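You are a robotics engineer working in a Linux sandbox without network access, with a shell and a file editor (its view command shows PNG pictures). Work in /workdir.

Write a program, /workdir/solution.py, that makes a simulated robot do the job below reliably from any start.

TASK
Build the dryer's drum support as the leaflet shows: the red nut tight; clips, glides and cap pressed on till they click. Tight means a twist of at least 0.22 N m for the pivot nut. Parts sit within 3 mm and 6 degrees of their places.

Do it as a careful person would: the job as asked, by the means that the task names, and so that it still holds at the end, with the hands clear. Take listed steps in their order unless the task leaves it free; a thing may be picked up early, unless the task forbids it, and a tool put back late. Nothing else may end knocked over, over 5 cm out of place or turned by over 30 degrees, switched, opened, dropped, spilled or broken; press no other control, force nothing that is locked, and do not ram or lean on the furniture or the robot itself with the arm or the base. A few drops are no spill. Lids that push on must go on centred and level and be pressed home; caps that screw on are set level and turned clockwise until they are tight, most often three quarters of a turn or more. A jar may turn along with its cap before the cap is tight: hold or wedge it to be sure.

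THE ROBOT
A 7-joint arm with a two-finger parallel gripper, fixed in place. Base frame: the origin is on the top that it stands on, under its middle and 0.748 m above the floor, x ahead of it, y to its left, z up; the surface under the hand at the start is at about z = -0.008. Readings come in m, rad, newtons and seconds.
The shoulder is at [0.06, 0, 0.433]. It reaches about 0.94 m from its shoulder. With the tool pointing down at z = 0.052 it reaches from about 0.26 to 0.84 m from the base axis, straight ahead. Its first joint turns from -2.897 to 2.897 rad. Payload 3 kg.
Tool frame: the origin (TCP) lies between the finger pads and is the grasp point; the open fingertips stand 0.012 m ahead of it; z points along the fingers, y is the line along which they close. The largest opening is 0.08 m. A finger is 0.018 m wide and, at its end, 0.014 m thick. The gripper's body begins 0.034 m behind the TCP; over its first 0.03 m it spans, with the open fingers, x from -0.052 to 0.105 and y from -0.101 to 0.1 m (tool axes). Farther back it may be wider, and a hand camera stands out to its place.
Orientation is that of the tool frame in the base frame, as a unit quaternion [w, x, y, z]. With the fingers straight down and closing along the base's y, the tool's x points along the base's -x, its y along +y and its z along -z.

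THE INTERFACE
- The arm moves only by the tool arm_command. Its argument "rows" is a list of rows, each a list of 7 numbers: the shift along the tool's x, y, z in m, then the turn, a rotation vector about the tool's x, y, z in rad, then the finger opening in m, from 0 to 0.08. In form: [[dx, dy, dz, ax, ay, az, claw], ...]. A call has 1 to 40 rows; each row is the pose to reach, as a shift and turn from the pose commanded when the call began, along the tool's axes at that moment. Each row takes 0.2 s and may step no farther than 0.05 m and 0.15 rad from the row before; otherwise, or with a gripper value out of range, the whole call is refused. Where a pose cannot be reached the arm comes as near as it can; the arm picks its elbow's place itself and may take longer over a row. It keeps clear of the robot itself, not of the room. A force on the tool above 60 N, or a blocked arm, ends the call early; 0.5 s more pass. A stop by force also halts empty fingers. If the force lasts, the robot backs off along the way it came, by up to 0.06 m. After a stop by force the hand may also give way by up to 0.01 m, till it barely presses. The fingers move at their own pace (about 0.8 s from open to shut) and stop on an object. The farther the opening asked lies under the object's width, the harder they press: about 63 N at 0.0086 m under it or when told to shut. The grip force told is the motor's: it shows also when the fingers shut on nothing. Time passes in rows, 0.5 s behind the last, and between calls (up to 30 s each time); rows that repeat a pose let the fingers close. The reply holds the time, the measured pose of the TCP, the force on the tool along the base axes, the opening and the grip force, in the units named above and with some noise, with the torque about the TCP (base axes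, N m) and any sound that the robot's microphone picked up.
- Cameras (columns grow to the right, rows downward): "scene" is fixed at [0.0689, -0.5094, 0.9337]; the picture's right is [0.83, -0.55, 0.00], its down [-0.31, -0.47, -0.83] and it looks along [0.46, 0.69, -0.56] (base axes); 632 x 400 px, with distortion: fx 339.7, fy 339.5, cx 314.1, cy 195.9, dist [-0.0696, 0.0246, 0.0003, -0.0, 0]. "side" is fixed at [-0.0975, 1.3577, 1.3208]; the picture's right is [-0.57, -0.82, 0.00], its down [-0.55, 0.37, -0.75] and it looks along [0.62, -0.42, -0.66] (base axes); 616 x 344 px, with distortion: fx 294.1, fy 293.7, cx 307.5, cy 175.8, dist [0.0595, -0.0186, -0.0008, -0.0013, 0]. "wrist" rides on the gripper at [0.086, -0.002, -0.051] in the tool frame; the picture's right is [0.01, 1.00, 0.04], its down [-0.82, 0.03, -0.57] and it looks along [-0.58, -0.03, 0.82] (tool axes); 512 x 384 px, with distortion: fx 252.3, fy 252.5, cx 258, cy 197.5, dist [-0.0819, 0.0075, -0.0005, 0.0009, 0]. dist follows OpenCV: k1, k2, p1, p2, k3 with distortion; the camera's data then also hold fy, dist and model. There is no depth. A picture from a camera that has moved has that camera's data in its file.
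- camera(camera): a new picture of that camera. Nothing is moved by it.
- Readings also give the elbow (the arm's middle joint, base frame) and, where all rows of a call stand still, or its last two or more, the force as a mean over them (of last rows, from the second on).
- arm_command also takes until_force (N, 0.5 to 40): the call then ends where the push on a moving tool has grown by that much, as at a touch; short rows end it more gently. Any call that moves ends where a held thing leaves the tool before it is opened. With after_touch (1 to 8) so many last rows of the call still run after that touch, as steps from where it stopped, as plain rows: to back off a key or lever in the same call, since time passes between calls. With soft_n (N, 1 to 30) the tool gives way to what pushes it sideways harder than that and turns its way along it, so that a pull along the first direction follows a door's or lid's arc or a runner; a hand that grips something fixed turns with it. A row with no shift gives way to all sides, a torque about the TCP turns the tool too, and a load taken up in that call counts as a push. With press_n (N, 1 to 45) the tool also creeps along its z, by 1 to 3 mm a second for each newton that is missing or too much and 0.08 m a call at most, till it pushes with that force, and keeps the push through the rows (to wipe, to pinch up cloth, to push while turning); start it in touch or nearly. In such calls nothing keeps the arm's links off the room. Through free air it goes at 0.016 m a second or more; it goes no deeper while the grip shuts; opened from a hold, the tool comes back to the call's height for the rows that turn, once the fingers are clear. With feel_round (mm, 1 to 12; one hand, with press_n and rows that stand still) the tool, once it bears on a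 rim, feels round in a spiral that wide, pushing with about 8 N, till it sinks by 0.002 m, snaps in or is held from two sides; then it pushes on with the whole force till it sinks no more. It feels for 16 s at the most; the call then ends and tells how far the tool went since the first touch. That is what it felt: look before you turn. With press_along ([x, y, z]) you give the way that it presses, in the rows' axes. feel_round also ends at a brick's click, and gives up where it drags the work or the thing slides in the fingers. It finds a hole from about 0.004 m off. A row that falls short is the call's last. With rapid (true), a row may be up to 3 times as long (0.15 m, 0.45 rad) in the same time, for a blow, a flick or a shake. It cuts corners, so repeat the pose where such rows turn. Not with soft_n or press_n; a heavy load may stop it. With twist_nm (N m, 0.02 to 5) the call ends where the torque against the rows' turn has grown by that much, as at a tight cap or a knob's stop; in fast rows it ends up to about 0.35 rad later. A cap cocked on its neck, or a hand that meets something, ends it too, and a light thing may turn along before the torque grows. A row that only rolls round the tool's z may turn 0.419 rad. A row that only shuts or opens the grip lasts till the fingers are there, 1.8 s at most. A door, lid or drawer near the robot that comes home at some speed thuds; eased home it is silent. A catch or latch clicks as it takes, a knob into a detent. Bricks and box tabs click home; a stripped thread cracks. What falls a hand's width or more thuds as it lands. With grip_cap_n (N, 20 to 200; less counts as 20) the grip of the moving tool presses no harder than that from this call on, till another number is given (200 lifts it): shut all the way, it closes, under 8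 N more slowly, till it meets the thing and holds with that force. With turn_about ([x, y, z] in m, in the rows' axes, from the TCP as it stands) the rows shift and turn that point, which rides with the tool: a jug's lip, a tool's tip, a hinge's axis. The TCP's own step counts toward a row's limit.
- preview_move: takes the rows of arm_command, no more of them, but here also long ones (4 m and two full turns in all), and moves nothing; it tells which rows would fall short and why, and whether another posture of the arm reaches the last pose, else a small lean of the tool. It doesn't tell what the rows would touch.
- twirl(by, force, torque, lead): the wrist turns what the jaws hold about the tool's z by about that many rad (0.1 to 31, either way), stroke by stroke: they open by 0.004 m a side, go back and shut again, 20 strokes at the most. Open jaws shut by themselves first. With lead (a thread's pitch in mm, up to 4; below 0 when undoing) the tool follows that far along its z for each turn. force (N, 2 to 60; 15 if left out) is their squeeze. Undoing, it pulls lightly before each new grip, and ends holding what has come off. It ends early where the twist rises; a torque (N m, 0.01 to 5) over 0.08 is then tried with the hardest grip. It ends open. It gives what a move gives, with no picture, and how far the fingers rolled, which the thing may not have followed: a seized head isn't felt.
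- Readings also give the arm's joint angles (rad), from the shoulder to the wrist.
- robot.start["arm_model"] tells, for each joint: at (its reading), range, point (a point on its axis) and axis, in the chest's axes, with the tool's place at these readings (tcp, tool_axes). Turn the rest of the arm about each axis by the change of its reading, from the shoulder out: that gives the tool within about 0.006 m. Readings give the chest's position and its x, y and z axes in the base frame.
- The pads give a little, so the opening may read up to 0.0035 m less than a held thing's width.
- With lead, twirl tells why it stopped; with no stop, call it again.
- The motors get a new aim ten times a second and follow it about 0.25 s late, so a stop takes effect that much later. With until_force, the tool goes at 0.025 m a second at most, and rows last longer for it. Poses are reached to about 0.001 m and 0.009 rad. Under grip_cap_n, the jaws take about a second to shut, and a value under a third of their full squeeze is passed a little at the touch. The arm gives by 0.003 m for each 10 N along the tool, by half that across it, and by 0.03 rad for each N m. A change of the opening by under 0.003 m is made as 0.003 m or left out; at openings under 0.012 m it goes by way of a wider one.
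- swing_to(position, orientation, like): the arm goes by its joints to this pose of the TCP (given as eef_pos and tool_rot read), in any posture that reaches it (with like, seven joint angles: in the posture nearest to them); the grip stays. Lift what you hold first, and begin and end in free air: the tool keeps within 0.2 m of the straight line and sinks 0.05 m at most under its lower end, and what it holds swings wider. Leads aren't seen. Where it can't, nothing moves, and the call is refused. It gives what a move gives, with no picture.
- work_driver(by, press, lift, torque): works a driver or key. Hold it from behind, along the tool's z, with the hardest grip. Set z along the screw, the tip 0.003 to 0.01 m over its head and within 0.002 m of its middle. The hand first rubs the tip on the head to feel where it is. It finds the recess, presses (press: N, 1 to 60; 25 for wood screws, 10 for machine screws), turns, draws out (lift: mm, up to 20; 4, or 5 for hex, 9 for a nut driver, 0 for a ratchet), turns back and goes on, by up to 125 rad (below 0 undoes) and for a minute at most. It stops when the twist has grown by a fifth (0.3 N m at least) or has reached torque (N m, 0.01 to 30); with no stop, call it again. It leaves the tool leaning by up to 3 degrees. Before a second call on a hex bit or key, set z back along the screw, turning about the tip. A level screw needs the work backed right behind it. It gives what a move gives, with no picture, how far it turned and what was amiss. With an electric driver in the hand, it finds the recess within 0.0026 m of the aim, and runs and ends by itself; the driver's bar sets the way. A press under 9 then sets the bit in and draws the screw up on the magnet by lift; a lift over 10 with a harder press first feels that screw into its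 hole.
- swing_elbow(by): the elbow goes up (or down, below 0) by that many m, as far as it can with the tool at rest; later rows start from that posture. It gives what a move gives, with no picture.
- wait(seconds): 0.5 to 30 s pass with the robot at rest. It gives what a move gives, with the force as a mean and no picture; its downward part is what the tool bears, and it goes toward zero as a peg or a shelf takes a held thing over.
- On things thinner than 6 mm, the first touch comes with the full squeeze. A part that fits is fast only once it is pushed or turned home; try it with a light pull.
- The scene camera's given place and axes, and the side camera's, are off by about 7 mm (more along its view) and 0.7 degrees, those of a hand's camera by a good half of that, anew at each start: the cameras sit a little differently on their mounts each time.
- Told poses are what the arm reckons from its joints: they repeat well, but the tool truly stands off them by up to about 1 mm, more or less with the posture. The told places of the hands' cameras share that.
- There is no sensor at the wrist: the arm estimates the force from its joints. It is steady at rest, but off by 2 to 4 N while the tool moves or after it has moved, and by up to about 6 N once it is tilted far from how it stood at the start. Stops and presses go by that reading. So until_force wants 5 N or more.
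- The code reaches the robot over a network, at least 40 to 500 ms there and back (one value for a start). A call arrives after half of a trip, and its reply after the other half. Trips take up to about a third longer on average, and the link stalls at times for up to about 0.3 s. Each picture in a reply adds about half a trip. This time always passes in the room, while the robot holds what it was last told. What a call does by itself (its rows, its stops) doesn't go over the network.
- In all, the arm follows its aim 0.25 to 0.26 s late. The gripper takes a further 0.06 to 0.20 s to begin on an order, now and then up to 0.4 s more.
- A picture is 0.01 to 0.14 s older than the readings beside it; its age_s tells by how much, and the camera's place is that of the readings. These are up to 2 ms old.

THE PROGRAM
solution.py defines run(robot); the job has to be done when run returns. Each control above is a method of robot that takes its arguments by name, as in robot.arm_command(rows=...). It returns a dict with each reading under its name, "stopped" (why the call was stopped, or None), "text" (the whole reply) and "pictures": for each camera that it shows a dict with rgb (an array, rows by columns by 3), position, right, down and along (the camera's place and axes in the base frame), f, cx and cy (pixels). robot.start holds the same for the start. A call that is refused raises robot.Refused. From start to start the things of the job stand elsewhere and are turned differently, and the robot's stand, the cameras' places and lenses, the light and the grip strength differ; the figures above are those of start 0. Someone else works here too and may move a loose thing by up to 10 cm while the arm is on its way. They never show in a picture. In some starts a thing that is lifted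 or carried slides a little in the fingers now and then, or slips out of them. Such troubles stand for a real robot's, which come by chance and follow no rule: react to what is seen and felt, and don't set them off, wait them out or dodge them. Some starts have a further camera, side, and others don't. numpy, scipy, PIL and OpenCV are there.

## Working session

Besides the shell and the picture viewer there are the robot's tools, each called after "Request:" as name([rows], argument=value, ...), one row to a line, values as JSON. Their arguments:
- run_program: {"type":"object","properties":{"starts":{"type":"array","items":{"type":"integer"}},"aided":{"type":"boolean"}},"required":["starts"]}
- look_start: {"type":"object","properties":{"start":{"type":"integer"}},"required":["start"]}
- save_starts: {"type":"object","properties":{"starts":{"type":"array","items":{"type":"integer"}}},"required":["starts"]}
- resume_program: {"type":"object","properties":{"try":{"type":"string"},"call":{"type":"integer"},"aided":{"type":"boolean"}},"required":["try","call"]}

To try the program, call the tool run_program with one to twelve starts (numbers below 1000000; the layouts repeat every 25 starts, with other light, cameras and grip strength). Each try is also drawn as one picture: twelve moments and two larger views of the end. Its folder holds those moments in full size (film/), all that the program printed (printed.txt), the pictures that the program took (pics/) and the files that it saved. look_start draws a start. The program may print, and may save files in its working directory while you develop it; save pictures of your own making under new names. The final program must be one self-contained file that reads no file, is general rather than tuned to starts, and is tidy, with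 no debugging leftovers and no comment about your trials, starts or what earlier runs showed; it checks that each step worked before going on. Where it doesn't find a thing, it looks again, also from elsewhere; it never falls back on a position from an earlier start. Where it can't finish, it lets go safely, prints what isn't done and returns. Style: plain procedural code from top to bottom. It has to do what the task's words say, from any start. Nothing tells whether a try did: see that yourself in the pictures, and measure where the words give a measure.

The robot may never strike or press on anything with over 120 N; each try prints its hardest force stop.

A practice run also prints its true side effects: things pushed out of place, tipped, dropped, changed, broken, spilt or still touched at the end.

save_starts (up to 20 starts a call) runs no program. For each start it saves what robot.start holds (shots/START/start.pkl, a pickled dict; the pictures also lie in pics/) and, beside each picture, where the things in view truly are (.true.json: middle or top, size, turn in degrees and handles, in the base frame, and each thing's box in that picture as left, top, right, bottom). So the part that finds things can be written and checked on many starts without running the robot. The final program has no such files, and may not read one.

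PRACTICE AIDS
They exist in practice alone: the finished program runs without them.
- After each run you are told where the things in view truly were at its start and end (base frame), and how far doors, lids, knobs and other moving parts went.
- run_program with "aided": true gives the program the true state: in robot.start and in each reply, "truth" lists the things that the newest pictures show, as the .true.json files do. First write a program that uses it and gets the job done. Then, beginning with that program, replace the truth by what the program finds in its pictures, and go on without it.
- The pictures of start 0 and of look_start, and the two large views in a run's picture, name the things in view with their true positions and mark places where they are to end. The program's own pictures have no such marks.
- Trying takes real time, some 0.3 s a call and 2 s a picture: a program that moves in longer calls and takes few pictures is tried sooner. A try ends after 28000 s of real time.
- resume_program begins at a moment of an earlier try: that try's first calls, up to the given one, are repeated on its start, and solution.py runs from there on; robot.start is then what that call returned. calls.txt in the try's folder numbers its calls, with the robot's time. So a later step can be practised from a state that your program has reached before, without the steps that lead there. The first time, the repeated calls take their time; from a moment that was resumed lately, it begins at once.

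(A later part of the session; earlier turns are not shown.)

```bash
cd /workdir; head -c -1800 $(ls -d runs/* | tail -1)/printed.txt | cut -c1-420
```

```text
# 1 arm_c [-0.1, -0.7, -2.6] 0.08 0.0 
===== glide call 23 cpu 16
   closely glide 1 [0.3548 0.1164 0.0134] [-0. -0. -1.] 0.69 0.02
   closely glide 2 [0.3548 0.1164 0.0134] [-0. -0. -1.] 0.69 0.03
   closely glide 3 [0.3544 0.1165 0.0141] [-0. -0.  1.] 0.75 0.18
   plan 0.0 0.0 0.1 0
# 30 arm_c [-1.0, -0.5, 0.4] 0.031 0.1 
   pre@32 -0.1 -0.1 0.0 | 0.0 0.0 -0.1 m0.78
   at -0.6 -0.2 0.4 | 0.1 -0.1 -0.3
# 34 arm_c [-1.8, -0.1, 0.6] 0.0146 37.7 
   hand@36 -0.2 -0.1 0.1 | 0.1 0.4 -0.2 m0.76
   hand@38 -0.0 -0.1 0.0 | 0.1 -0.5 0.8 m0.00
   bracket@38 -0.6 0.1 0.1 | 0.0 -0.2 0.0 m0.77
   off 0.2 0.1 13.3 | -0.0 0.0 -0.2
# 40 arm_c 7 [-0.8, -0.5, -0.8] 0.0146 37.9 stopped in row 5: TOUCH
   off 0.3 -0.4 1.7 | -0.1 0.0 -0.2
# 41 arm_c 30 3 [-0.5, 0.5, -0.4] 0.0146 37.8 the tool went since the first touch: [-0.0003, -0.0003, -0.0011] | heard: snap | stopped in row 8: it sank and bears again, or is held from two sides; the commanded pose is now the measured one
   off 0.2 -0.7 0.5 | -0.1 0.0 -1.2
# 42 arm_c [-0.1, 0.5, -1.1] 0.0275 0.0 
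   bracket@44 -0.1 -0.0 0.1 | -0.0 -0.1 -0.0 m0.81
   after@44 0.2 -0.2 0.3 | -0.0 -0.2 -0.2 m0.75
===== glide call 44 cpu 18
   closely glide 1 [0.3291 0.2117 0.0134] [ 0. -0.  1.] 0.76 0.06
   closely glide 2 [0.3291 0.2117 0.0134] [ 0. -0.  1.] 0.76 0.06
   plan 0.0 0.1 0.1 0
# 49 arm_c [0.8, -0.4, -3.0] 0.0315 0.0 
   pre@51 1.0 0.1 0.0 | 0.0 -0.0 0.2 m0.79
   at -0.5 0.1 0.6 | -0.0 0.2 0.2
# 53 arm_c [-1.0, -0.3, -0.5] 0.0146 37.8 
   hand@55 -0.2 0.2 -0.2 | -0.3 0.2 0.1 m0.72
   hand@57 0.1 0.0 -0.0 | 0.2 -0.7 -0.2 m0.73
   bracket@57 0.8 0.4 0.1 | -0.0 0.2 0.1 m0.83
   off 0.3 -0.5 12.8 | 0.2 -0.4 0.4
# 59 arm_c 7 [-4.1, 0.8, 0.7] 0.0146 37.7 stopped in row 4: TOUCH
   off 0.5 0.1 8.1 | 0.2 0.3 -0.2
# 60 arm_c 30 3 [-0.6, -2.2, 1.8] 0.0146 38.2 the tool went since the first touch: [-0.0006, 0.0003, 0.0003]
   off 1.5 -0.1 1.2 | 0.2 0.2 -0.1
# 61 arm_c 45 [-14.2, -5.7, 44.2] 0.0146 37.8 heard: snap
# 62 arm_c 2 [0.7, -5.8, 0.4] 0.0146 37.3 
   off 1.3 0.1 -0.2 | 0.2 0.2 -0.1
# 63 arm_c [-0.7, -2.0, 0.0] 0.0275 0.1 
   bracket@65 0.4 -0.1 -0.0 | 0.1 -0.0 -0.1 m0.82
   after@65 0.4 0.3 0.2 | 0.1 -0.0 0.3 m0.78
===== spacer call 65 cpu 21
   closely spacer 1 [ 0.7254 -0.1967  0.0107] [0. 0. 1.] 0.98 0.64
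   plan 0.0 0.1 0.1 0
# 68 arm_c [-0.7, 0.0, -0.6] 0.0366 0.0 
   pre@70 0.3 0.3 0.3 | 0.0 0.0 0.0 m0.93
   at -0.6 0.6 0.9 | 0.2 0.1 0.1
# 72 arm_c [-0.7, -1.0, 0.4] 0.0202 37.9 
   hand@74 -0.1 0.6 -0.0 | 0.0 -0.2 -0.1 m0.85
   hand@76 -0.0 -0.0 0.0 | -0.2 0.2 -0.1 m0.85
   bracket@76 -0.8 0.0 -0.1 | -0.0 -0.1 -0.0 m0.86
   off -0.1 -0.2 56.7 | -0.2 0.2 -0.1
   off 0.1 0.0 18.4 | 0.2 -0.3 -0.1
   off 0.1 0.0 18.4 | 0.2 -0.3 -0.1
# 79 arm_c [-1.6, -1.2, 0.9] 0.0331 0.2 
   bracket@81 0.3 -0.1 -0.1 | -0.1 -0.0 -0.0 m0.84
   after@81 -0.6 -0.1 0.4 | 0.1 -0.1 0.0 m0.89
===== spacer call 81 cpu 21
   closely spacer 1 [ 0.8207 -0.2485  0.0011] [ 0. -0.  1.] 0.98 0.74
   plan 0.9 0.1 0.2 20
# 84 arm_c [-2.1, 1.7, 0.2] 0.0371 0.0 
   pre@86 0.2 -0.1 0.2 | 0.0 0.0 -0.0 m0.92
   at 0.0 0.8 0.5 | -0.2 -0.1 0.1
# 88 arm_c [-1.1, -0.1, -0.7] 0.0198 38.2 
   hand@90 -0.2 0.9 -0.1 | 0.1 0.1 0.1 m0.70
   hand@92 -0.0 -0.1 0.0 | -0.2 -0.2 -0.0 m0.80
   bracket@92 0.2 -0.4 0.4 | 0.0 0.1 0.0 m0.73
   off -0.8 0.1 56.8 | 0.0 0.2 0.1
   off 0.4 -0.3 17.9 | -0.1 -0.1 -0.4
   off 0.4 -0.3 17.9 | -0.1 -0.1 -0.4
# 95 arm_c [-0.5, -1.6, 0.1] 0.033 0.1 
   bracket@97 -0.1 -0.1 0.1 | 0.1 0.0 0.1 m0.73
   after@97 0.2 -0.5 0.1 | 0.2 0.1 -0.0 m0.96
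===== roller call 97 cpu 22
   closely roller 1 [ 0.5932 -0.2451  0.0197] [-0.  0.  1.] 0.77 0.08
   closely roller 2 [ 0.593  -0.245   0.0201] [0. 0. 1.] 0.83 0.04
   closely roller 3 [ 0.593  -0.245   0.0201] [0. 0. 1.] 0.84 0.04
   plan 0.0 0.0 0.0 0
# 104 arm_c [-1.9, -1.9, -1.8] 0.041 0.1 
   pre@106 -0.4 -0.4 0.3 | -0.0 -0.0 0.5 m0.90
   at 0.2 -0.4 0.3 | 0.1 0.2 0.0
# 108 arm_c [-2.0, -1.8, 1.3] 0.0234 37.8 
   hand@110 -0.5 -0.3 0.1 | -0.0 0.1 -0.1 m0.82
   hand@112 -0.1 0.0 0.0 | -0.0 -0.0 0.2 m0.75
   bracket@112 -0.3 0.5 -0.0 | -0.0 -0.1 -0.1 m0.87
   off -0.5 0.3 46.1 | 0.1 0.1 -0.1
# 114 arm_c 7 [-0.7, -1.0, 1.4] 0.0234 38.1 stopped in row 13: TOUCH
   off 0.0 -0.7 -0.1 | -0.4 0.1 -0.1
   off 0.0 -0.7 -0.1 | -0.4 0.1 -0.1
# 115 arm_c [-0.8, -1.0, 1.0] 0.0365 0.0 
   bracket@117 -0.0 -0.2 -0.5 | 0.0 -0.1 0.0 m0.82
   after@117 0.2 -0.7 0.7 | -0.0 -0.0 -0.0 m0.90
===== roller call 117 cpu 27
   closely roller 1 [0.7514 0.0327 0.0103] [-0.  0.  1.] 0.89 0.42
   closely roller 1 [0.7516 0.0331 0.0103] [ 0. -0.  1.] 0.84 0.45
   plan 0.0 0.1 0.0 0
# 122 arm_c [-0.7, -0.9, 0.1] 0.0403 0.0 
   pre@124 0.4 -0.0 0.3 | 0.0 -0.0 0.7 m0.87
   at -1.0 0.2 0.9 | 0.0 -0.4 0.2
# 126 arm_c [-2.2, 0.2, 0.2] 0.0234 38.1 
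   hand@128 -0.3 0.1 0.5 | -0.0 0.0 -0.3 m0.78
   hand@131 -0.1 -0.0 0.1 | -0.0 -0.2 -0.4 m0.75
   bracket@131 0.6 -0.1 0.2 | -0.2 0.0 -0.1 m0.72
   off -0.1 0.2 45.7 | 0.1 0.0 -0.4
# 133 arm_c 7 [-1.2, -0.4, 2.0] 0.0234 37.6 stopped in row 13: TOUCH
   off -0.1 -0.2 0.5 | -0.4 -0.1 0.1
   off -0.1 -0.2 0.5 | -0.4 -0.1 0.1
# 134 arm_c [-0.8, -0.3, 1.4] 0.0365 0.0 
   bracket@136 0.2 0.4 0.0 | -0.0 0.1 -0.1 m0.71
   after@136 0.4 0.3 1.3 | -0.3 -0.0 -0.0 m0.89
===== washer call 136 cpu 28
   closely washer 1 [ 0.7907 -0.1858  0.0145] [-0.  0.  1.] 0.93 0.93
   plan 0.0 0.1 0.0 0
# 139 arm_c [-0.9, 1.0, 0.3] 0.0424 0.0 
   pre@141 0.4 0.7 0.2 | 0.1 0.0 -0.0 m0.85
   at -0.4 -0.3 -0.2 | 0.2 0.1 -0.1
# 143 arm_c [-1.7, 0.7, 0.1] 0.0246 37.8 
   hand@145 -0.1 -0.1 0.0 | -0.1 -0.1 0.0 m0.81
   hand@147 -0.0 -0.0 0.0 | 0.1 0.1 0.0 m0.82
   bracket@147 -0.8 -0.2 0.2 | -0.0 -0.1 0.2 m0.80
   off -0.0 0.4 16.8 | 0.2 -0.2 0.5
# 149 arm_c 7 [-1.9, -0.9, -0.6] 0.0246 38.2 stopped in row 5: TOUCH
   off 0.3 0.2 11.7 | -0.1 0.3 -0.1
# 150 arm_c 8 3 [1.6, 0.1, -0.5] 0.0245 38.0 the tool went since the first touch: [-0.001, 0.0001, 0.0] | stopped in row 8: it sank and bears again, or is held from two sides; the commanded pose is now the measured one
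   off -0.6 0.6 -0.4 | -0.0 -0.1 -0.2
# 151 arm_c [0.0, 0.1, -1.0] 0.0386 0.2 
   bracket@153 -0.0 0.2 -0.2 | 0.1 -0.1 0.0 m0.82
   after@153 -0.5 0.1 0.4 | -0.0 -0.0 -0.0 m0.84
===== washer call 153 cpu 29
   closely washer 1 [ 0.8285 -0.1316  0.0145] [-0.  0.  1.] 0.93 0.93
   plan 0.4 0.1 0.1 -10
# 156 arm_c [-0.4, 1.3, -0.4] 0.0426 0.1 
   pre@158 0.3 0.2 0.3 | -0.0 -0.1 -0.0 m0.94
   at -0.4 0.1 0.1 | 0.1 0.3 -0.1
# 160 arm_c [-3.9, 5.3, 1.3] 0.0254 37.3 
# 161 arm_c [-1.3, -1.4, -0.2] 0.0253 37.9 
   hand@162 0.8 -1.1 0.0 | 0.2 0.1 -0.0 m0.26
   hand@165 0.6 -0.7 0.0 | -0.1 0.8 0.0 m0.00
   bracket@165 0.7 -0.3 0.3 | -0.1 0.1 -0.0 m0.79
   off 0.5 0.6 17.0 | 0.1 0.2 0.1
# 167 arm_c 7 [-1.1, 0.4, 0.9] 0.0253 37.9 stopped in row 3: TOUCH
   off 0.1 -0.8 14.1 | -0.3 -0.3 0.0
# 168 arm_c 8 3 [-1.8, 0.2, 0.1] 0.0253 38.3 the tool went since the first touch: [-0.001, -0.0047, -0.0138] | stopped in row 8: it sank and bears again, or is held from two sides; the commanded pose is now the measured one
   off 0.9 -5.8 0.3 | -0.7 -0.6 0.3
# 169 arm_c [-1.6, 0.0, 0.1] 0.0382 0.0 
   bracket@171 0.0 -0.2 0.0 | -0.1 0.1 0.0 m0.82
   after@171 -0.0 -0.0 0.0 | -0.0 0.0 0.0 m0.00
===== clip call 171 cpu 29
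   closely clip 1 [ 0.2439 -0.0242  0.0095] [-0. -0.  1.] 0.86 0.29
   plan 0.0 0.4 0.0 0
# 174 arm_c [-1.2, -0.8, -3.3] 0.0413 0.0 
   pre@176 -0.3 0.1 0.6 | 0.0 0.1 1.5 m0.83
   at -1.2 0.1 0.5 | -0.1 -0.1 0.3
# 178 arm_c [-1.7, 0.0, 1.0] 0.0248 38.3 
   hand@180 -0.2 0.2 -0.2 | -0.4 -0.9 -0.5 m0.83
   hand@183 0.3 0.0 -0.1 | -0.0 -0.3 -0.2 m0.85
   bracket@183 -1.0 0.0 -0.2 | 0.0 -0.1 0.1 m0.86
   off -0.2 0.6 14.0 | 0.1 0.4 -0.1
# 185 arm_c 7 [-2.0, -0.4, -0.6] 0.0248 37.7 heard: snap | stopped in row 5: TOUCH
   off 0.1 0.1 1.2 | 0.2 -0.4 -0.2
# 186 arm_c 30 3 [-3.1, -1.3, -0.2] 0.0248 38.3 the tool went since the first touch: [0.0001, -0.0001, -0.0005] | stopped in row 8: it sank and bears again, or is held from two sides; the commanded pose is now the measured one
   off 0.1 0.0 0.7 | 0.2 -0.8 -0.2
# 187 arm_c 45 [-21.3, 4.5, 44.0] 0.0248 38.1 
# 188 arm_c 2 [-1.5, 0.0, 2.7] 0.0248 38.1 
   off -0.5 -0.3 -0.1 | 0.0 -0.9 -0.2
# 189 arm_c [-0.8, 1.0, 0.4] 0.0378 0.1 
   bracket@191 -0.0 0.0 -0.0 | 0.1 -0.1 0.1 m0.83
   after@191 0.7 -0.4 2.5 | 0.3 0.7 -0.9 m0.88
===== clip call 191 cpu 30
   closely clip 1 [0.2258 0.0591 0.0117] [-0.15 -0.2   0.97] 0.84 0.33
   plan 1.0 0.4 0.1 -10
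# 194 arm_c [-0.9, -0.5, -2.2] 0.0418 0.1 
   pre@196 0.0 -1.1 0.2 | 0.1 -0.1 2.6 m0.51
# 197 arm_c 10 [-1.5, -0.4, 0.3] 0.0418 0.1 stopped in row 6: TOUCH
   at -0.5 -0.9 -0.9 | -0.1 -0.1 0.2
# 198 arm_c [-1.2, -0.2, -0.7] 0.0248 37.7 
   hand@200 -0.9 -0.4 0.1 | -0.2 -1.3 -1.5 m0.50
   hand@202 0.0 -0.1 0.0 | -0.4 -1.1 -0.4 m0.52
   bracket@202 0.6 0.4 0.2 | 0.0 0.1 -0.1 m0.84
# 203 arm_c [-1.3, 0.7, 0.2] 0.0246 38.3 
   off -0.2 0.6 14.3 | 0.4 -0.0 -0.1
   off 0.2 0.0 0.8 | -0.1 0.1 -0.1
# 205 arm_c 30 3 [-3.0, -0.1, 2.1] 0.0246 37.7 the tool went since the first touch: [-0.0004, -0.0001, -0.0001] | stopped in row 8: it sank and bears again, or is held from two sides; the commanded pose is now the measured one
   off -0.0 -0.1 0.6 | -1.5 -0.2 -0.5
# 206 arm_c 45 [-15.3, 0.5, 44.4] 0.0246 37.6 heard: snap
# 207 arm_c 2 [-2.5, -0.4, -0.2] 0.0246 37.8 
   off -0.1 -0.4 -1.2 | -1.5 -0.3 -0.5
# 208 arm_c [-2.2, -0.1, -1.8] 0.0378 0.0 
   bracket@210 0.2 0.1 0.1 | -0.0 0.0 0.1 m0.85
   after@210 -0.1 -1.0 2.6 | 0.8 0.1 -1.7 m0.88
===== idler arm call 210 cpu 31
   closely idler arm 1 [ 0.4699 -0.1473  0.0247] [ 0. -0.  1.] 0.9 0.63
   plan 0.0 0.1 0.1 0
# 213 arm_c [-1.8, 1.3, -1.3] 0.0427 0.1 
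   pre@215 -0.0 0.5 0.4 | -0.0 -0.0 -0.0 m0.95
   at -0.7 0.4 0.3 | -0.1 0.1 0.0
# 217 arm_c [-1.0, -1.4, 0.7] 0.0266 38.2 
   hand@219 -0.4 0.4 0.2 | -0.1 -0.1 0.1 m0.88
   hand@222 -0.5 0.0 0.3 | 0.3 1.9 -0.0 m0.63
   bracket@222 -0.0 0.2 -0.9 | 0.0 0.0 0.3 m0.88
# 223 arm_c [-0.8, -0.2, -1.1] 0.0262 37.8 
   off 0.5 -1.6 28.1 | 0.2 0.1 0.0
# 224 arm_c 7 [-1.1, -0.4, 0.8] 0.0262 38.0 stopped in row 8: TOUCH
   off -0.1 -0.1 2.3 | -0.3 -0.3 0.0
   off -0.1 -0.1 2.3 | -0.3 -0.3 0.0
# 225 arm_c [-1.3, -0.6, 0.3] 0.0382 0.1 
   bracket@227 -0.7 -0.6 0.5 | -0.0 -0.2 -0.2 m0.84
   after@227 0.3 0.5 0.5 | -0.2 -0.1 0.4 m0.91
===== nut call 227 cpu 32
   closely nut 1 [0.3191 0.0325 0.0134] [ 0. -0.  1.] 0.94 0.49
   plan 0.0 0.4 0.0 0
# 231 arm_c [0.3, -1.3, -2.1] 0.0443 0.1 
   pre@234 -0.3 -0.4 0.5 | -0.0 0.0 -0.1 m0.93
   at -0.5 -0.5 -0.1 | -0.1 -0.1 0.2
# 236 arm_c [-2.2, -0.9, 0.3] 0.0278 37.6 
   hand@238 -0.3 -0.4 0.0 | -0.0 -0.2 0.0 m0.77
   hand@242 -0.1 0.0 0.1 | 0.2 0.1 0.0 m0.75
   bracket@242 0.2 -0.1 -0.1 | 0.1 0.0 -0.0 m0.81
   off -0.5 -0.1 20.0 | 0.0 0.1 -0.0
# 244 arm_c 7 [-1.4, -0.3, 1.2] 0.0278 38.4 stopped in row 6: TOUCH
   off -0.3 0.2 6.6 | -0.1 -0.2 -0.0
# 245 arm_c 8 3 [-1.4, -3.0, 7.5] 0.0277 38.3 the tool went since the first touch: [0.0007, 0.0014, -0.0023]
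   off -1.7 -0.3 3.9 | -0.7 -1.5 -0.8
# 246 twirl 25 20 0.35 1.25 [-1.0, -1.1, -1.6] 0.0432 0.0 fingers rolled: 19.548 | strokes: 7
   off 0.1 0.1 1.8 | -2.5 0.8 138.8
# 247 twirl 25 20 0.35 1.25 [-2.4, 0.3, -0.9] 0.0435 0.1 fingers rolled: 13.073 | strokes: 8 | stopped: the twist at the wrist rose to the torque asked for
   off 0.6 0.2 -1.5 | -0.7 -1.3 11.5
# 248 arm_c [-2.5, 0.5, -1.2] 0.0406 0.0 
   bracket@250 -0.3 0.6 0.3 
```

```bash
cd /workdir && ls && wc -l src/* && cat build.py
```

```text
b1.py
both.sh
build.py
c0.py
cal.pkl
dev
f1.py
g1.py
g2.py
k1.py
k2.py
kin.py
l1.py
leaf.py
lib.py
m0.py
m1.py
m2.py
p1.py
p2.py
p3.py
pics
runs
s0.py
shots
solution.py
src
start0
t1.py
t2.py
t3.py
tl.py
v
  107 src/00_head.py
  221 src/10_arm.py
  104 src/20_camera.py
   58 src/30_shapes.py
   61 src/31_models.py
  126 src/40_fit.py
  135 src/50_find.py
  196 src/55_parts.py
   93 src/58_survey.py
  121 src/60_plan.py
  149 src/70_handle.py
   32 src/80_job.py
 1403 total
import sys,glob
parts=[open(f).read().strip('\n') for f in sorted(glob.glob('/workdir/src/*.py'))]
text='\n\n\n'.join(parts)+'\n'
open('/workdir/lib.py','w').write(text)
if not sys.argv[1:]: text=''.join(l for l in text.splitlines(True) if not l.rstrip().endswith('#dev'))
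for f in sys.argv[1:]: text+='\n\n'+open(f).read()
open('/workdir/solution.py','w').write(text)
```

```bash
cd /workdir && cat src/00_head.py src/10_arm.py src/20_camera.py
```

```text
"""Builds the dryer's drum support.

The wrist camera surveys the table and fits edge models of the board, the
bracket, the leaflet, the basket and the loose parts. The parts are then put on
in the leaflet's order; each is looked at closely before it is taken, in the
fingers, and in its place. Lengths are in m, angles in rad, poses are 4 x 4.
"""
from itertools import product
from types import SimpleNamespace as Record

import cv2
import numpy as np
from scipy.spatial import ConvexHull
from scipy.spatial.transform import Rotation

MM = 0.001
X, Y, Z = np.eye(3)
inv = np.linalg.inv
norm = np.linalg.norm


class Setback(Exception):
    """A step did not work; the text says what was seen or felt."""


def others(things, without):
    return [thing for thing in things if not any(thing is other for other in without)]


# ---------------------------------------------------------------- geometry

def turned(vector):
    """The pose that turns by a rotation vector."""
    pose = np.eye(4)
    pose[:3, :3] = cv2.Rodrigues(np.asarray(vector, float))[0]
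    return pose


def shifted(vector):
    pose = np.eye(4)
    pose[:3, 3] = vector
    return pose


def placed(pose, position):
    """The same orientation at another position."""
    pose = pose.copy()
    pose[:3, 3] = position
    return pose


def carry(pose, points):
    """Points of a frame, as seen from outside it."""
    return np.asarray(points, float) @ pose[:3, :3].T + pose[:3, 3]


def turn_of(pose):
    return Rotation.from_matrix(pose[..., :3, :3]).as_rotvec()


def unit(vectors):
    return vectors / np.maximum(norm(vectors, axis=-1, keepdims=True), 1e-12)


def angle_between(a, b):
    return float(np.arccos(np.clip(unit(a) @ unit(b), -1, 1)))


def heading(vector):
    return float(np.arctan2(vector[1], vector[0]))


def pointing_down(yaw, lean=0.0):
    """A tool orientation with the camera's side toward yaw; a lean over 0 raises the camera."""
    return turned(Z * yaw) @ turned(X * np.pi) @ turned(Y * lean)


def box_points(low, high, spacing):
    """Points on the faces of a box."""
    axes = [np.linspace(a, b, int(np.ceil((b - a) / spacing)) + 1) for a, b in zip(low, high)]
    points = np.array(list(product(*axes)))
    return points[(np.isclose(points, low) | np.isclose(points, high)).any(axis=1)]


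def block(pose, low, high, rounding=0.0):
    """An obstacle: a box in a frame, with its upright edges rounded."""
    low, high = np.asarray(low, float), np.asarray(high, float)
    return Record(pose=pose @ shifted((low + high) / 2), half=(high - low) / 2, rounding=rounding)


def distance_to(obstacle, points):
    local = np.abs((points - obstacle.pose[:3, 3]) @ obstacle.pose[:3, :3]) - obstacle.half
    x, y, z = local[..., 0] + obstacle.rounding, local[..., 1] + obstacle.rounding, local[..., 2]
    side = np.hypot(np.maximum(x, 0), np.maximum(y, 0)) + np.minimum(np.maximum(x, y), 0) - obstacle.rounding
    return np.hypot(np.maximum(side, 0), np.maximum(z, 0)) + np.minimum(np.maximum(side, z), 0)


def clearance(obstacles, points, radii=0.0, enough=0.04):
    """For each set of points (or balls) the least distance to an obstacle, up to `enough`."""
    least = np.full(len(points), enough)
    middles = points.mean(axis=1)
    spans = (norm(points - middles[:, None], axis=2) + radii).max(axis=1)
    for obstacle in obstacles:
        near = distance_to(obstacle, middles) - spans < least
        if near.any():
            least[near] = np.minimum(least[near], (distance_to(obstacle, points[near]) - radii).min(axis=1))
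    return least
# ---------------------------------------------------------------- the arm

OPEN = 0.08


def read_arm(start):
    model, chest = start["arm_model"], np.array(start["chest position"])
    tool = shifted(chest + model["tcp"])
    tool[:3, :3] = Rotation.from_matrix(np.array(model["tool_axes"]).T).as_matrix()
    low, high = np.array(model["range"]).T
    return Record(at=np.array(model["at"]), points=chest + model["point"], axes=unit(np.array(model["axis"])),
                  tool=tool, low=low + 0.02, high=high - 0.02, shoulder=chest + model["point"][0])


def forward(arm, joints):
    """Tool poses, joint points and joint axes for rows of joint angles."""
    frame = np.tile(np.eye(4), (len(joints), 1, 1))
    points, axes = [], []
    for angle, point, axis in zip((joints - arm.at).T, arm.points, arm.axes):
        points.append(frame[:, :3, :3] @ point + frame[:, :3, 3])
        axes.append(frame[:, :3, :3] @ axis)
        step = np.tile(np.eye(4), (len(joints), 1, 1))
        step[:, :3, :3] = Rotation.from_rotvec(angle[:, None] * axis).as_matrix()
        step[:, :3, 3] = point - step[:, :3, :3] @ point
        frame = frame @ step
    return frame @ arm.tool, np.stack(points, axis=1), np.stack(axes, axis=1)


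def solve_joints(arm, poses, seeds, rounds=40):
    """Joint angles near the seeds for the tool poses, and which of them reach."""
    joints = np.clip(seeds, arm.low, arm.high)
    todo = np.arange(len(joints))
    for _ in range(rounds):
        tools, points, axes = forward(arm, joints[todo])
        error = np.hstack([poses[todo, :3, 3] - tools[:, :3, 3],
                           0.3 * turn_of(poses[todo, :3, :3] @ tools[:, :3, :3].transpose(0, 2, 1))])
        columns = np.concatenate([np.cross(axes, tools[:, None, :3, 3] - points), 0.3 * axes], axis=2)
        off = norm(error, axis=1) > 0.2 * MM
        todo, error, columns = todo[off], error[off], columns[off]
        if not len(todo):
            break
        damping = (1e-5 + 0.03 * norm(error, axis=1))[:, None, None] * np.eye(6)
        for _ in range(2):
            step = (columns @ np.linalg.solve(columns.transpose(0, 2, 1) @ columns + damping, error[..., None]))[..., 0]
            columns[(joints[todo] <= arm.low) & (step < 0) | (joints[todo] >= arm.high) & (step > 0)] = 0
        step /= np.maximum(1, np.abs(step).max(axis=1, keepdims=True) / 0.4)
        joints[todo] = np.clip(joints[todo] + step, arm.low, arm.high)
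    return joints, ~np.isin(np.arange(len(joints)), todo)


def postures(arm, poses):
    """Postures that reach the poses, with the forearm rolled in several ways: (index of the pose, joints)."""
    seeds = []
    for pose, roll in product(poses, (0.0, 1.2, -1.2, 2.4, -2.4)):
        out = pose[:3, 3] - 0.2 * pose[:3, 2] - arm.shoulder
        far = np.clip((norm(out[:2]) - 0.3) / 0.45, 0, 1)
        middle = (arm.low[6] + arm.high[6]) / 2
        last = (heading(out) - heading(pose[:3, 1]) + np.pi / 2 - roll - middle + np.pi) % (2 * np.pi) - np.pi + middle
        seeds.append([heading(out), 0.2 + 0.7 * far, 0, 2.7 - 1.2 * far, roll, 0.4 * np.cos(roll), last])
    index = np.repeat(np.arange(len(poses)), len(seeds) // len(poses))
    joints, reached = solve_joints(arm, poses[index], np.array(seeds))
    return index[reached], joints[reached]


def strain(arm, joints):
    """How awkward postures are: near a joint's end, stretched out or twisted."""
    room = np.minimum(joints - arm.low, arm.high - joints)
    return ((np.maximum(0, 1 - room / 0.2) ** 2).sum(axis=1) + 2 * np.maximum(0, 0.95 - joints[:, 3])
            + 0.1 * np.abs(joints[:, 4]) + 0.2 * np.abs(joints[:, 2]))


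def hand_points(mount):
    """Points on the gripper's body, the box on its back and the camera."""
    body = box_points((-0.032, -0.103, -0.105), (0.032, 0.103, -0.034), 0.013)
    body[:, 0] *= np.interp(body[:, 2], (-0.09, -0.034), (1, 0.66))
    back = box_points((-0.053, -0.017, -0.085), (-0.025, 0.017, -0.036), 0.012)
    camera = carry(mount, box_points((-0.016, -0.016, -0.031), (0.016, 0.016, 0.001), 0.011))
    palm = box_points((-0.016, -0.096, -0.034), (0.016, 0.096, -0.034), 0.009)
    stalk = np.linspace((0.03, 0, -0.08), mount[:3, 3], 7)
    return np.vstack([body, palm, back, camera, stalk])


FINGER_POINTS = np.vstack([box_points((-0.009, 0, -0.006), (0.009, 0.014, 0.012), 0.005),
                           box_points((-0.010, 0.012, -0.034), (0.010, 0.026, -0.02), 0.01)])


def finger_points(gap):
    finger = FINGER_POINTS + Y * gap / 2
    return np.vstack([finger, finger * (1, -1, 1)])


def swept(poses, points):
    return points @ poses[:, :3, :3].transpose(0, 2, 1) + poses[:, None, :3, 3]


def link_clearance(job, obstacles, joints):
    """Clearance of the forearm and wrist, taken as balls."""
    tools, points, axes = forward(job.arm, joints)
    wrist, forearm, across = points[:, 4], axes[:, 4], axes[:, 5]
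    balls = [(wrist - back * forearm + out * across, radius) for back, out, radius in (
        (0, 0, 0.06), (0, 0.075, 0.058), (0.09, 0.07, 0.045), (0.18, 0.02, 0.07), (0.28, 0, 0.07), (0.38, 0, 0.09))]
    balls += [(tools[:, :3, 3] - back * tools[:, :3, 2], 0.055) for back in (0.13, 0.19, 0.25)]
    return clearance(obstacles, np.stack([ball[0] for ball in balls], axis=1), np.array([ball[1] for ball in balls]))


def tool_clearance(job, obstacles, tools):
    """Clearance of the hand with its fingers as they stand and with what it holds."""
    tips = finger_points(job.gap)
    if job.held:
        tips = np.vstack([tips, carry(job.in_hand, job.held.shape.points[::5] * job.held.size)])
    return np.minimum(clearance(obstacles, swept(tools, job.hand)), clearance(obstacles, swept(tools, tips)))


def arm_clearance(job, obstacles, joints):
    return np.minimum(tool_clearance(job, obstacles, forward(job.arm, joints)[0]),
                      link_clearance(job, obstacles, joints))


def blocks_of(thing):
    return [block(thing.pose @ frame, low * thing.size, high * thing.size, rounding * thing.size[0])
            for frame, low, high, rounding in thing.shape.blocks]


def obstacles_of(job, without=()):
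    """The table and all that is known to stand on it, but for what is in the hand."""
    table = block(np.eye(4), (-2, -2, -1), (2, 2, job.table + job.unseen))
    return sum(map(blocks_of, others(job.things, [job.held, *without])), [table])


def note(job, reply):
    """Keeps the readings of a reply."""
    w, x, y, z = reply["tool_rot"]
    job.tool = shifted(reply["eef_pos"])
    job.tool[:3, :3] = Rotation.from_quat([x, y, z, w]).as_matrix()
    job.joints = np.array(reply["joint angles"])
    job.gap = reply["finger_gap"]
    job.force = np.array(reply["wrist_force"])
    return reply


def move(job, *goals, step=0.02, grip=None, rest=0, **options):
    """Takes the tool along straight lines through the goals, by `step` a row, then rests for some rows."""
    if grip is not None:
        job.grip = float(np.clip(grip, 0, OPEN))
    rows, last = [], np.zeros(6)
    for goal in goals:
        change = inv(job.tool) @ goal
        row = np.concatenate([change[:3, 3], turn_of(change)])
        count = int(max(norm((row - last)[:3]) / step, norm((row - last)[3:]) / 0.1)) + 1
        rows += list(np.linspace(last, row, count + 1)[1:])
        last = row
    rows = [row.tolist() + [job.grip] for row in rows + [last] * rest]
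    return note(job, job.robot.arm_command(rows=rows, **options))


def way_is_free(job, obstacles, way):
    """Whether swings through these postures keep clear; close to its ends a way may be as tight as they are."""
    legs = [np.linspace(a, b, int(np.abs(b - a).max() / 0.03) + 6) for a, b in zip(way, way[1:])]
    tracks = [forward(job.arm, leg)[0][:, :3, 3] for leg in legs]
    for track in tracks:
        if (track[:, 2].min() < min(track[0, 2], track[-1, 2]) - 0.035
                or norm(track - np.linspace(track[0], track[-1], len(track)), axis=1).max() > 0.16):
            return False
    free = arm_clearance(job, obstacles, np.vstack(legs))
    gone = np.concatenate([[0], np.cumsum(norm(np.diff(np.vstack(tracks), axis=0), axis=1))])
    wanted = np.minimum(min(free[0] - MM, 0.008) + 0.12 * gone, min(free[-1] - MM, 0.008) + 0.12 * (gone[-1] - gone))
    return bool((free >= np.minimum(wanted, 0.018)).all())


def raised(job, joints, height):
    """A like posture with the tool higher and nearer to the middle of the arm's reach."""
    tool = forward(job.arm, joints[None])[0][0]
    out = (tool[:3, 3] - job.arm.shoulder) * (1, 1, 0)
    shift = Z * height + unit(out) * np.clip(np.clip(norm(out), 0.35, 0.7) - norm(out), -height, height) / 2
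    return solve_joints(job.arm, (shifted(shift) @ tool)[None], joints[None])[0][0]


def ways(job, goal):
    """Ways to a posture, the plain ones first."""
    start = job.joints
    yield [start, goal]
    for height in (0.05, 0.1, 0.18, 0.3):
        for share in (0.5, 0.0, 1.0):
            yield [start, raised(job, start + share * (goal - start), height), goal]
        first, last = raised(job, start, height), raised(job, goal, height)
        yield [start, first, last, goal]
        yield [start, first, raised(job, (first + last) / 2, height), last, goal]


def swing(job, joints, tool):
    """Swings to a posture on a free way; tells whether it got there."""
    obstacles = obstacles_of(job)
    way = next((way for way in ways(job, joints) if way_is_free(job, obstacles, way)), None)
    if way is None:
        return False
    poses = list(forward(job.arm, np.array(way))[0][1:-1]) + [tool]
    for like, pose in zip(way[1:], poses):
        x, y, z, w = Rotation.from_matrix(pose[:3, :3]).as_quat().tolist()
        try:
            reply = job.robot.swing_to(position=pose[:3, 3].tolist(), orientation=[w, x, y, z], like=like.tolist())
        except job.robot.Refused:
            return False
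        if note(job, reply)["stopped"]:
            raise Setback(f"a swing was stopped: {reply['stopped']}")
    return True


def go_to_best(job, tools, costs, margin=0.015):
    """Swings to the best of these tool poses that is free and in reach; tells whether there was one."""
    tools, costs, obstacles = np.array(tools), np.array(costs), obstacles_of(job)
    free = tool_clearance(job, obstacles, tools) > margin
    if not free.any():
        return False
    tools, costs = tools[free], costs[free]
    index, joints = postures(job.arm, tools)
    if not len(index):
        return False
    costs = costs[index] + strain(job.arm, joints) + 0.1 * np.abs(joints - job.joints).max(axis=1)
    free = link_clearance(job, obstacles, joints) > margin
    order = [k for k in np.argsort(costs) if free[k]]
    return any(swing(job, joints[k], tools[index[k]]) for k in order[:24:3])
# ---------------------------------------------------------------- pictures

def told_pose(picture):
    pose = shifted(picture["position"])
    axes = np.column_stack([picture["right"], picture["down"], picture["along"]])
    pose[:3, :3] = Rotation.from_matrix(axes).as_matrix()
    return pose


def make_view(job, picture, on_wrist):
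    """A picture with its lens and, for the wrist camera, the tool's pose and the opening."""
    lens = np.array([[picture["f"], 0, picture["cx"]], [0, picture.get("fy", picture["f"]), picture["cy"]], [0, 0, 1]])
    told = told_pose(picture)
    return Record(rgb=np.asarray(picture["rgb"]), lens=lens, dist=np.array(picture.get("dist", np.zeros(5)), float),
                  told=told, tool=told @ inv(job.told_mount) if on_wrist else None, gap=job.gap, maps={})


def camera_pose(job, view):
    return view.told if view.tool is None else view.tool @ job.mount


def take_view(job):
    view = make_view(job, job.robot.camera(camera="wrist")["pictures"]["wrist"], True)
    job.tool = view.tool
    return view


def to_pixels(view, points):
    """Pixels of points given in the camera's frame; those far outside its field stay outside."""
    depth = np.maximum(points[..., 2], 1e-4)
    x, y = np.clip(points[..., 0] / depth, -9, 9), np.clip(points[..., 1] / depth, -9, 9)
    k1, k2, p1, p2, k3 = view.dist
    r = np.minimum(x * x + y * y, 3.0)
    gain = 1 + r * (k1 + r * (k2 + r * k3))
    bent = np.stack([x * gain + 2 * p1 * x * y + p2 * (r + 2 * x * x),
                     y * gain + 2 * p2 * x * y + p1 * (r + 2 * y * y)], axis=-1)
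    return bent * view.lens.diagonal()[:2] + view.lens[:2, 2]


def project(job, view, points):
    return to_pixels(view, carry(inv(camera_pose(job, view)), points))


def inside(view, pixels, border=3):
    return ((pixels >= border) & (pixels <= np.array(view.rgb.shape[1::-1]) - 1 - border)).all(axis=-1)


def sample(image, pixels):
    """The image's values at a table of pixels."""
    return cv2.remap(image, pixels.astype(np.float32), None, cv2.INTER_LINEAR, borderMode=cv2.BORDER_REPLICATE)


def fingers_in(view):
    sides = () if view.tool is None else (0, np.pi)
    return [new_thing("finger", view.tool @ turned(Z * side) @ shifted(Y * view.gap / 2)) for side in sides]


def outline_of(job, view, things):
    """1 where the picture shows one of the things, else 0."""
    outline = np.zeros(view.rgb.shape[:2], np.uint8)
    for thing in things:
        for hull in thing.shape.hulls:
            pixels = project(job, view, carry(thing.pose, hull.corners * thing.size))
            cv2.fillConvexPoly(outline, cv2.convexHull(np.rint(pixels).astype(np.int32)), 1)
    return outline


def open_field(job, view):
    """1 where the picture is not covered by the fingers, else 0."""
    if "field" not in view.maps:
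        view.maps["field"] = 1 - cv2.dilate(outline_of(job, view, fingers_in(view)), np.ones((7, 7), np.uint8))
    return view.maps["field"]


def plan_view(job, view, image, points):
    """The image's values at a grid of points in the room, and which of them it shows."""
    pixels = project(job, view, points)
    return sample(image, pixels), inside(view, pixels) & (sample(open_field(job, view), pixels) > 0)


def flat_grid(frame, half_x, half_y, spacing):
    x, y = np.meshgrid(np.arange(-half_x, half_x, spacing), np.arange(-half_y, half_y, spacing))
    return carry(frame, np.stack([x, y, 0 * x], axis=-1))


def look_at(job, point, distance, slant=0.0, side=None, firmly=1.0):
    """A picture of a point from about this distance, this slant from the vertical and this side, or None."""
    upright = np.arcsin(-job.mount[0, 2])
    tools, costs = [], []
    for yaw, more, farther in product(np.arange(-8, 8) * np.pi / 8, (0, -0.25, 0.25, 0.5), (1, 1.35)):
        tool = pointing_down(yaw + (side or 0.0), upright - slant - more)
        tools.append(placed(tool, point - carry(tool @ job.mount, Z * distance * farther)))
        costs.append(2 * abs(more) + 2 * (farther - 1) + (0 if side is None else firmly * abs(yaw)))
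    return take_view(job) if go_to_best(job, tools, costs) else None


def new_job(robot):
    arm = read_arm(robot.start)
    mount = inv(arm.tool) @ told_pose(robot.start["pictures"]["wrist"])
    job = Record(robot=robot, arm=arm, told_mount=mount, mount=mount, hand=hand_points(mount), grip=OPEN,
                 table=0.0, unseen=0.0, things=[new_thing("stand", np.eye(4))], held=None, in_hand=None, white=None,
                 scale=1.0, failed=[])
    note(job, robot.start)
    return job
```

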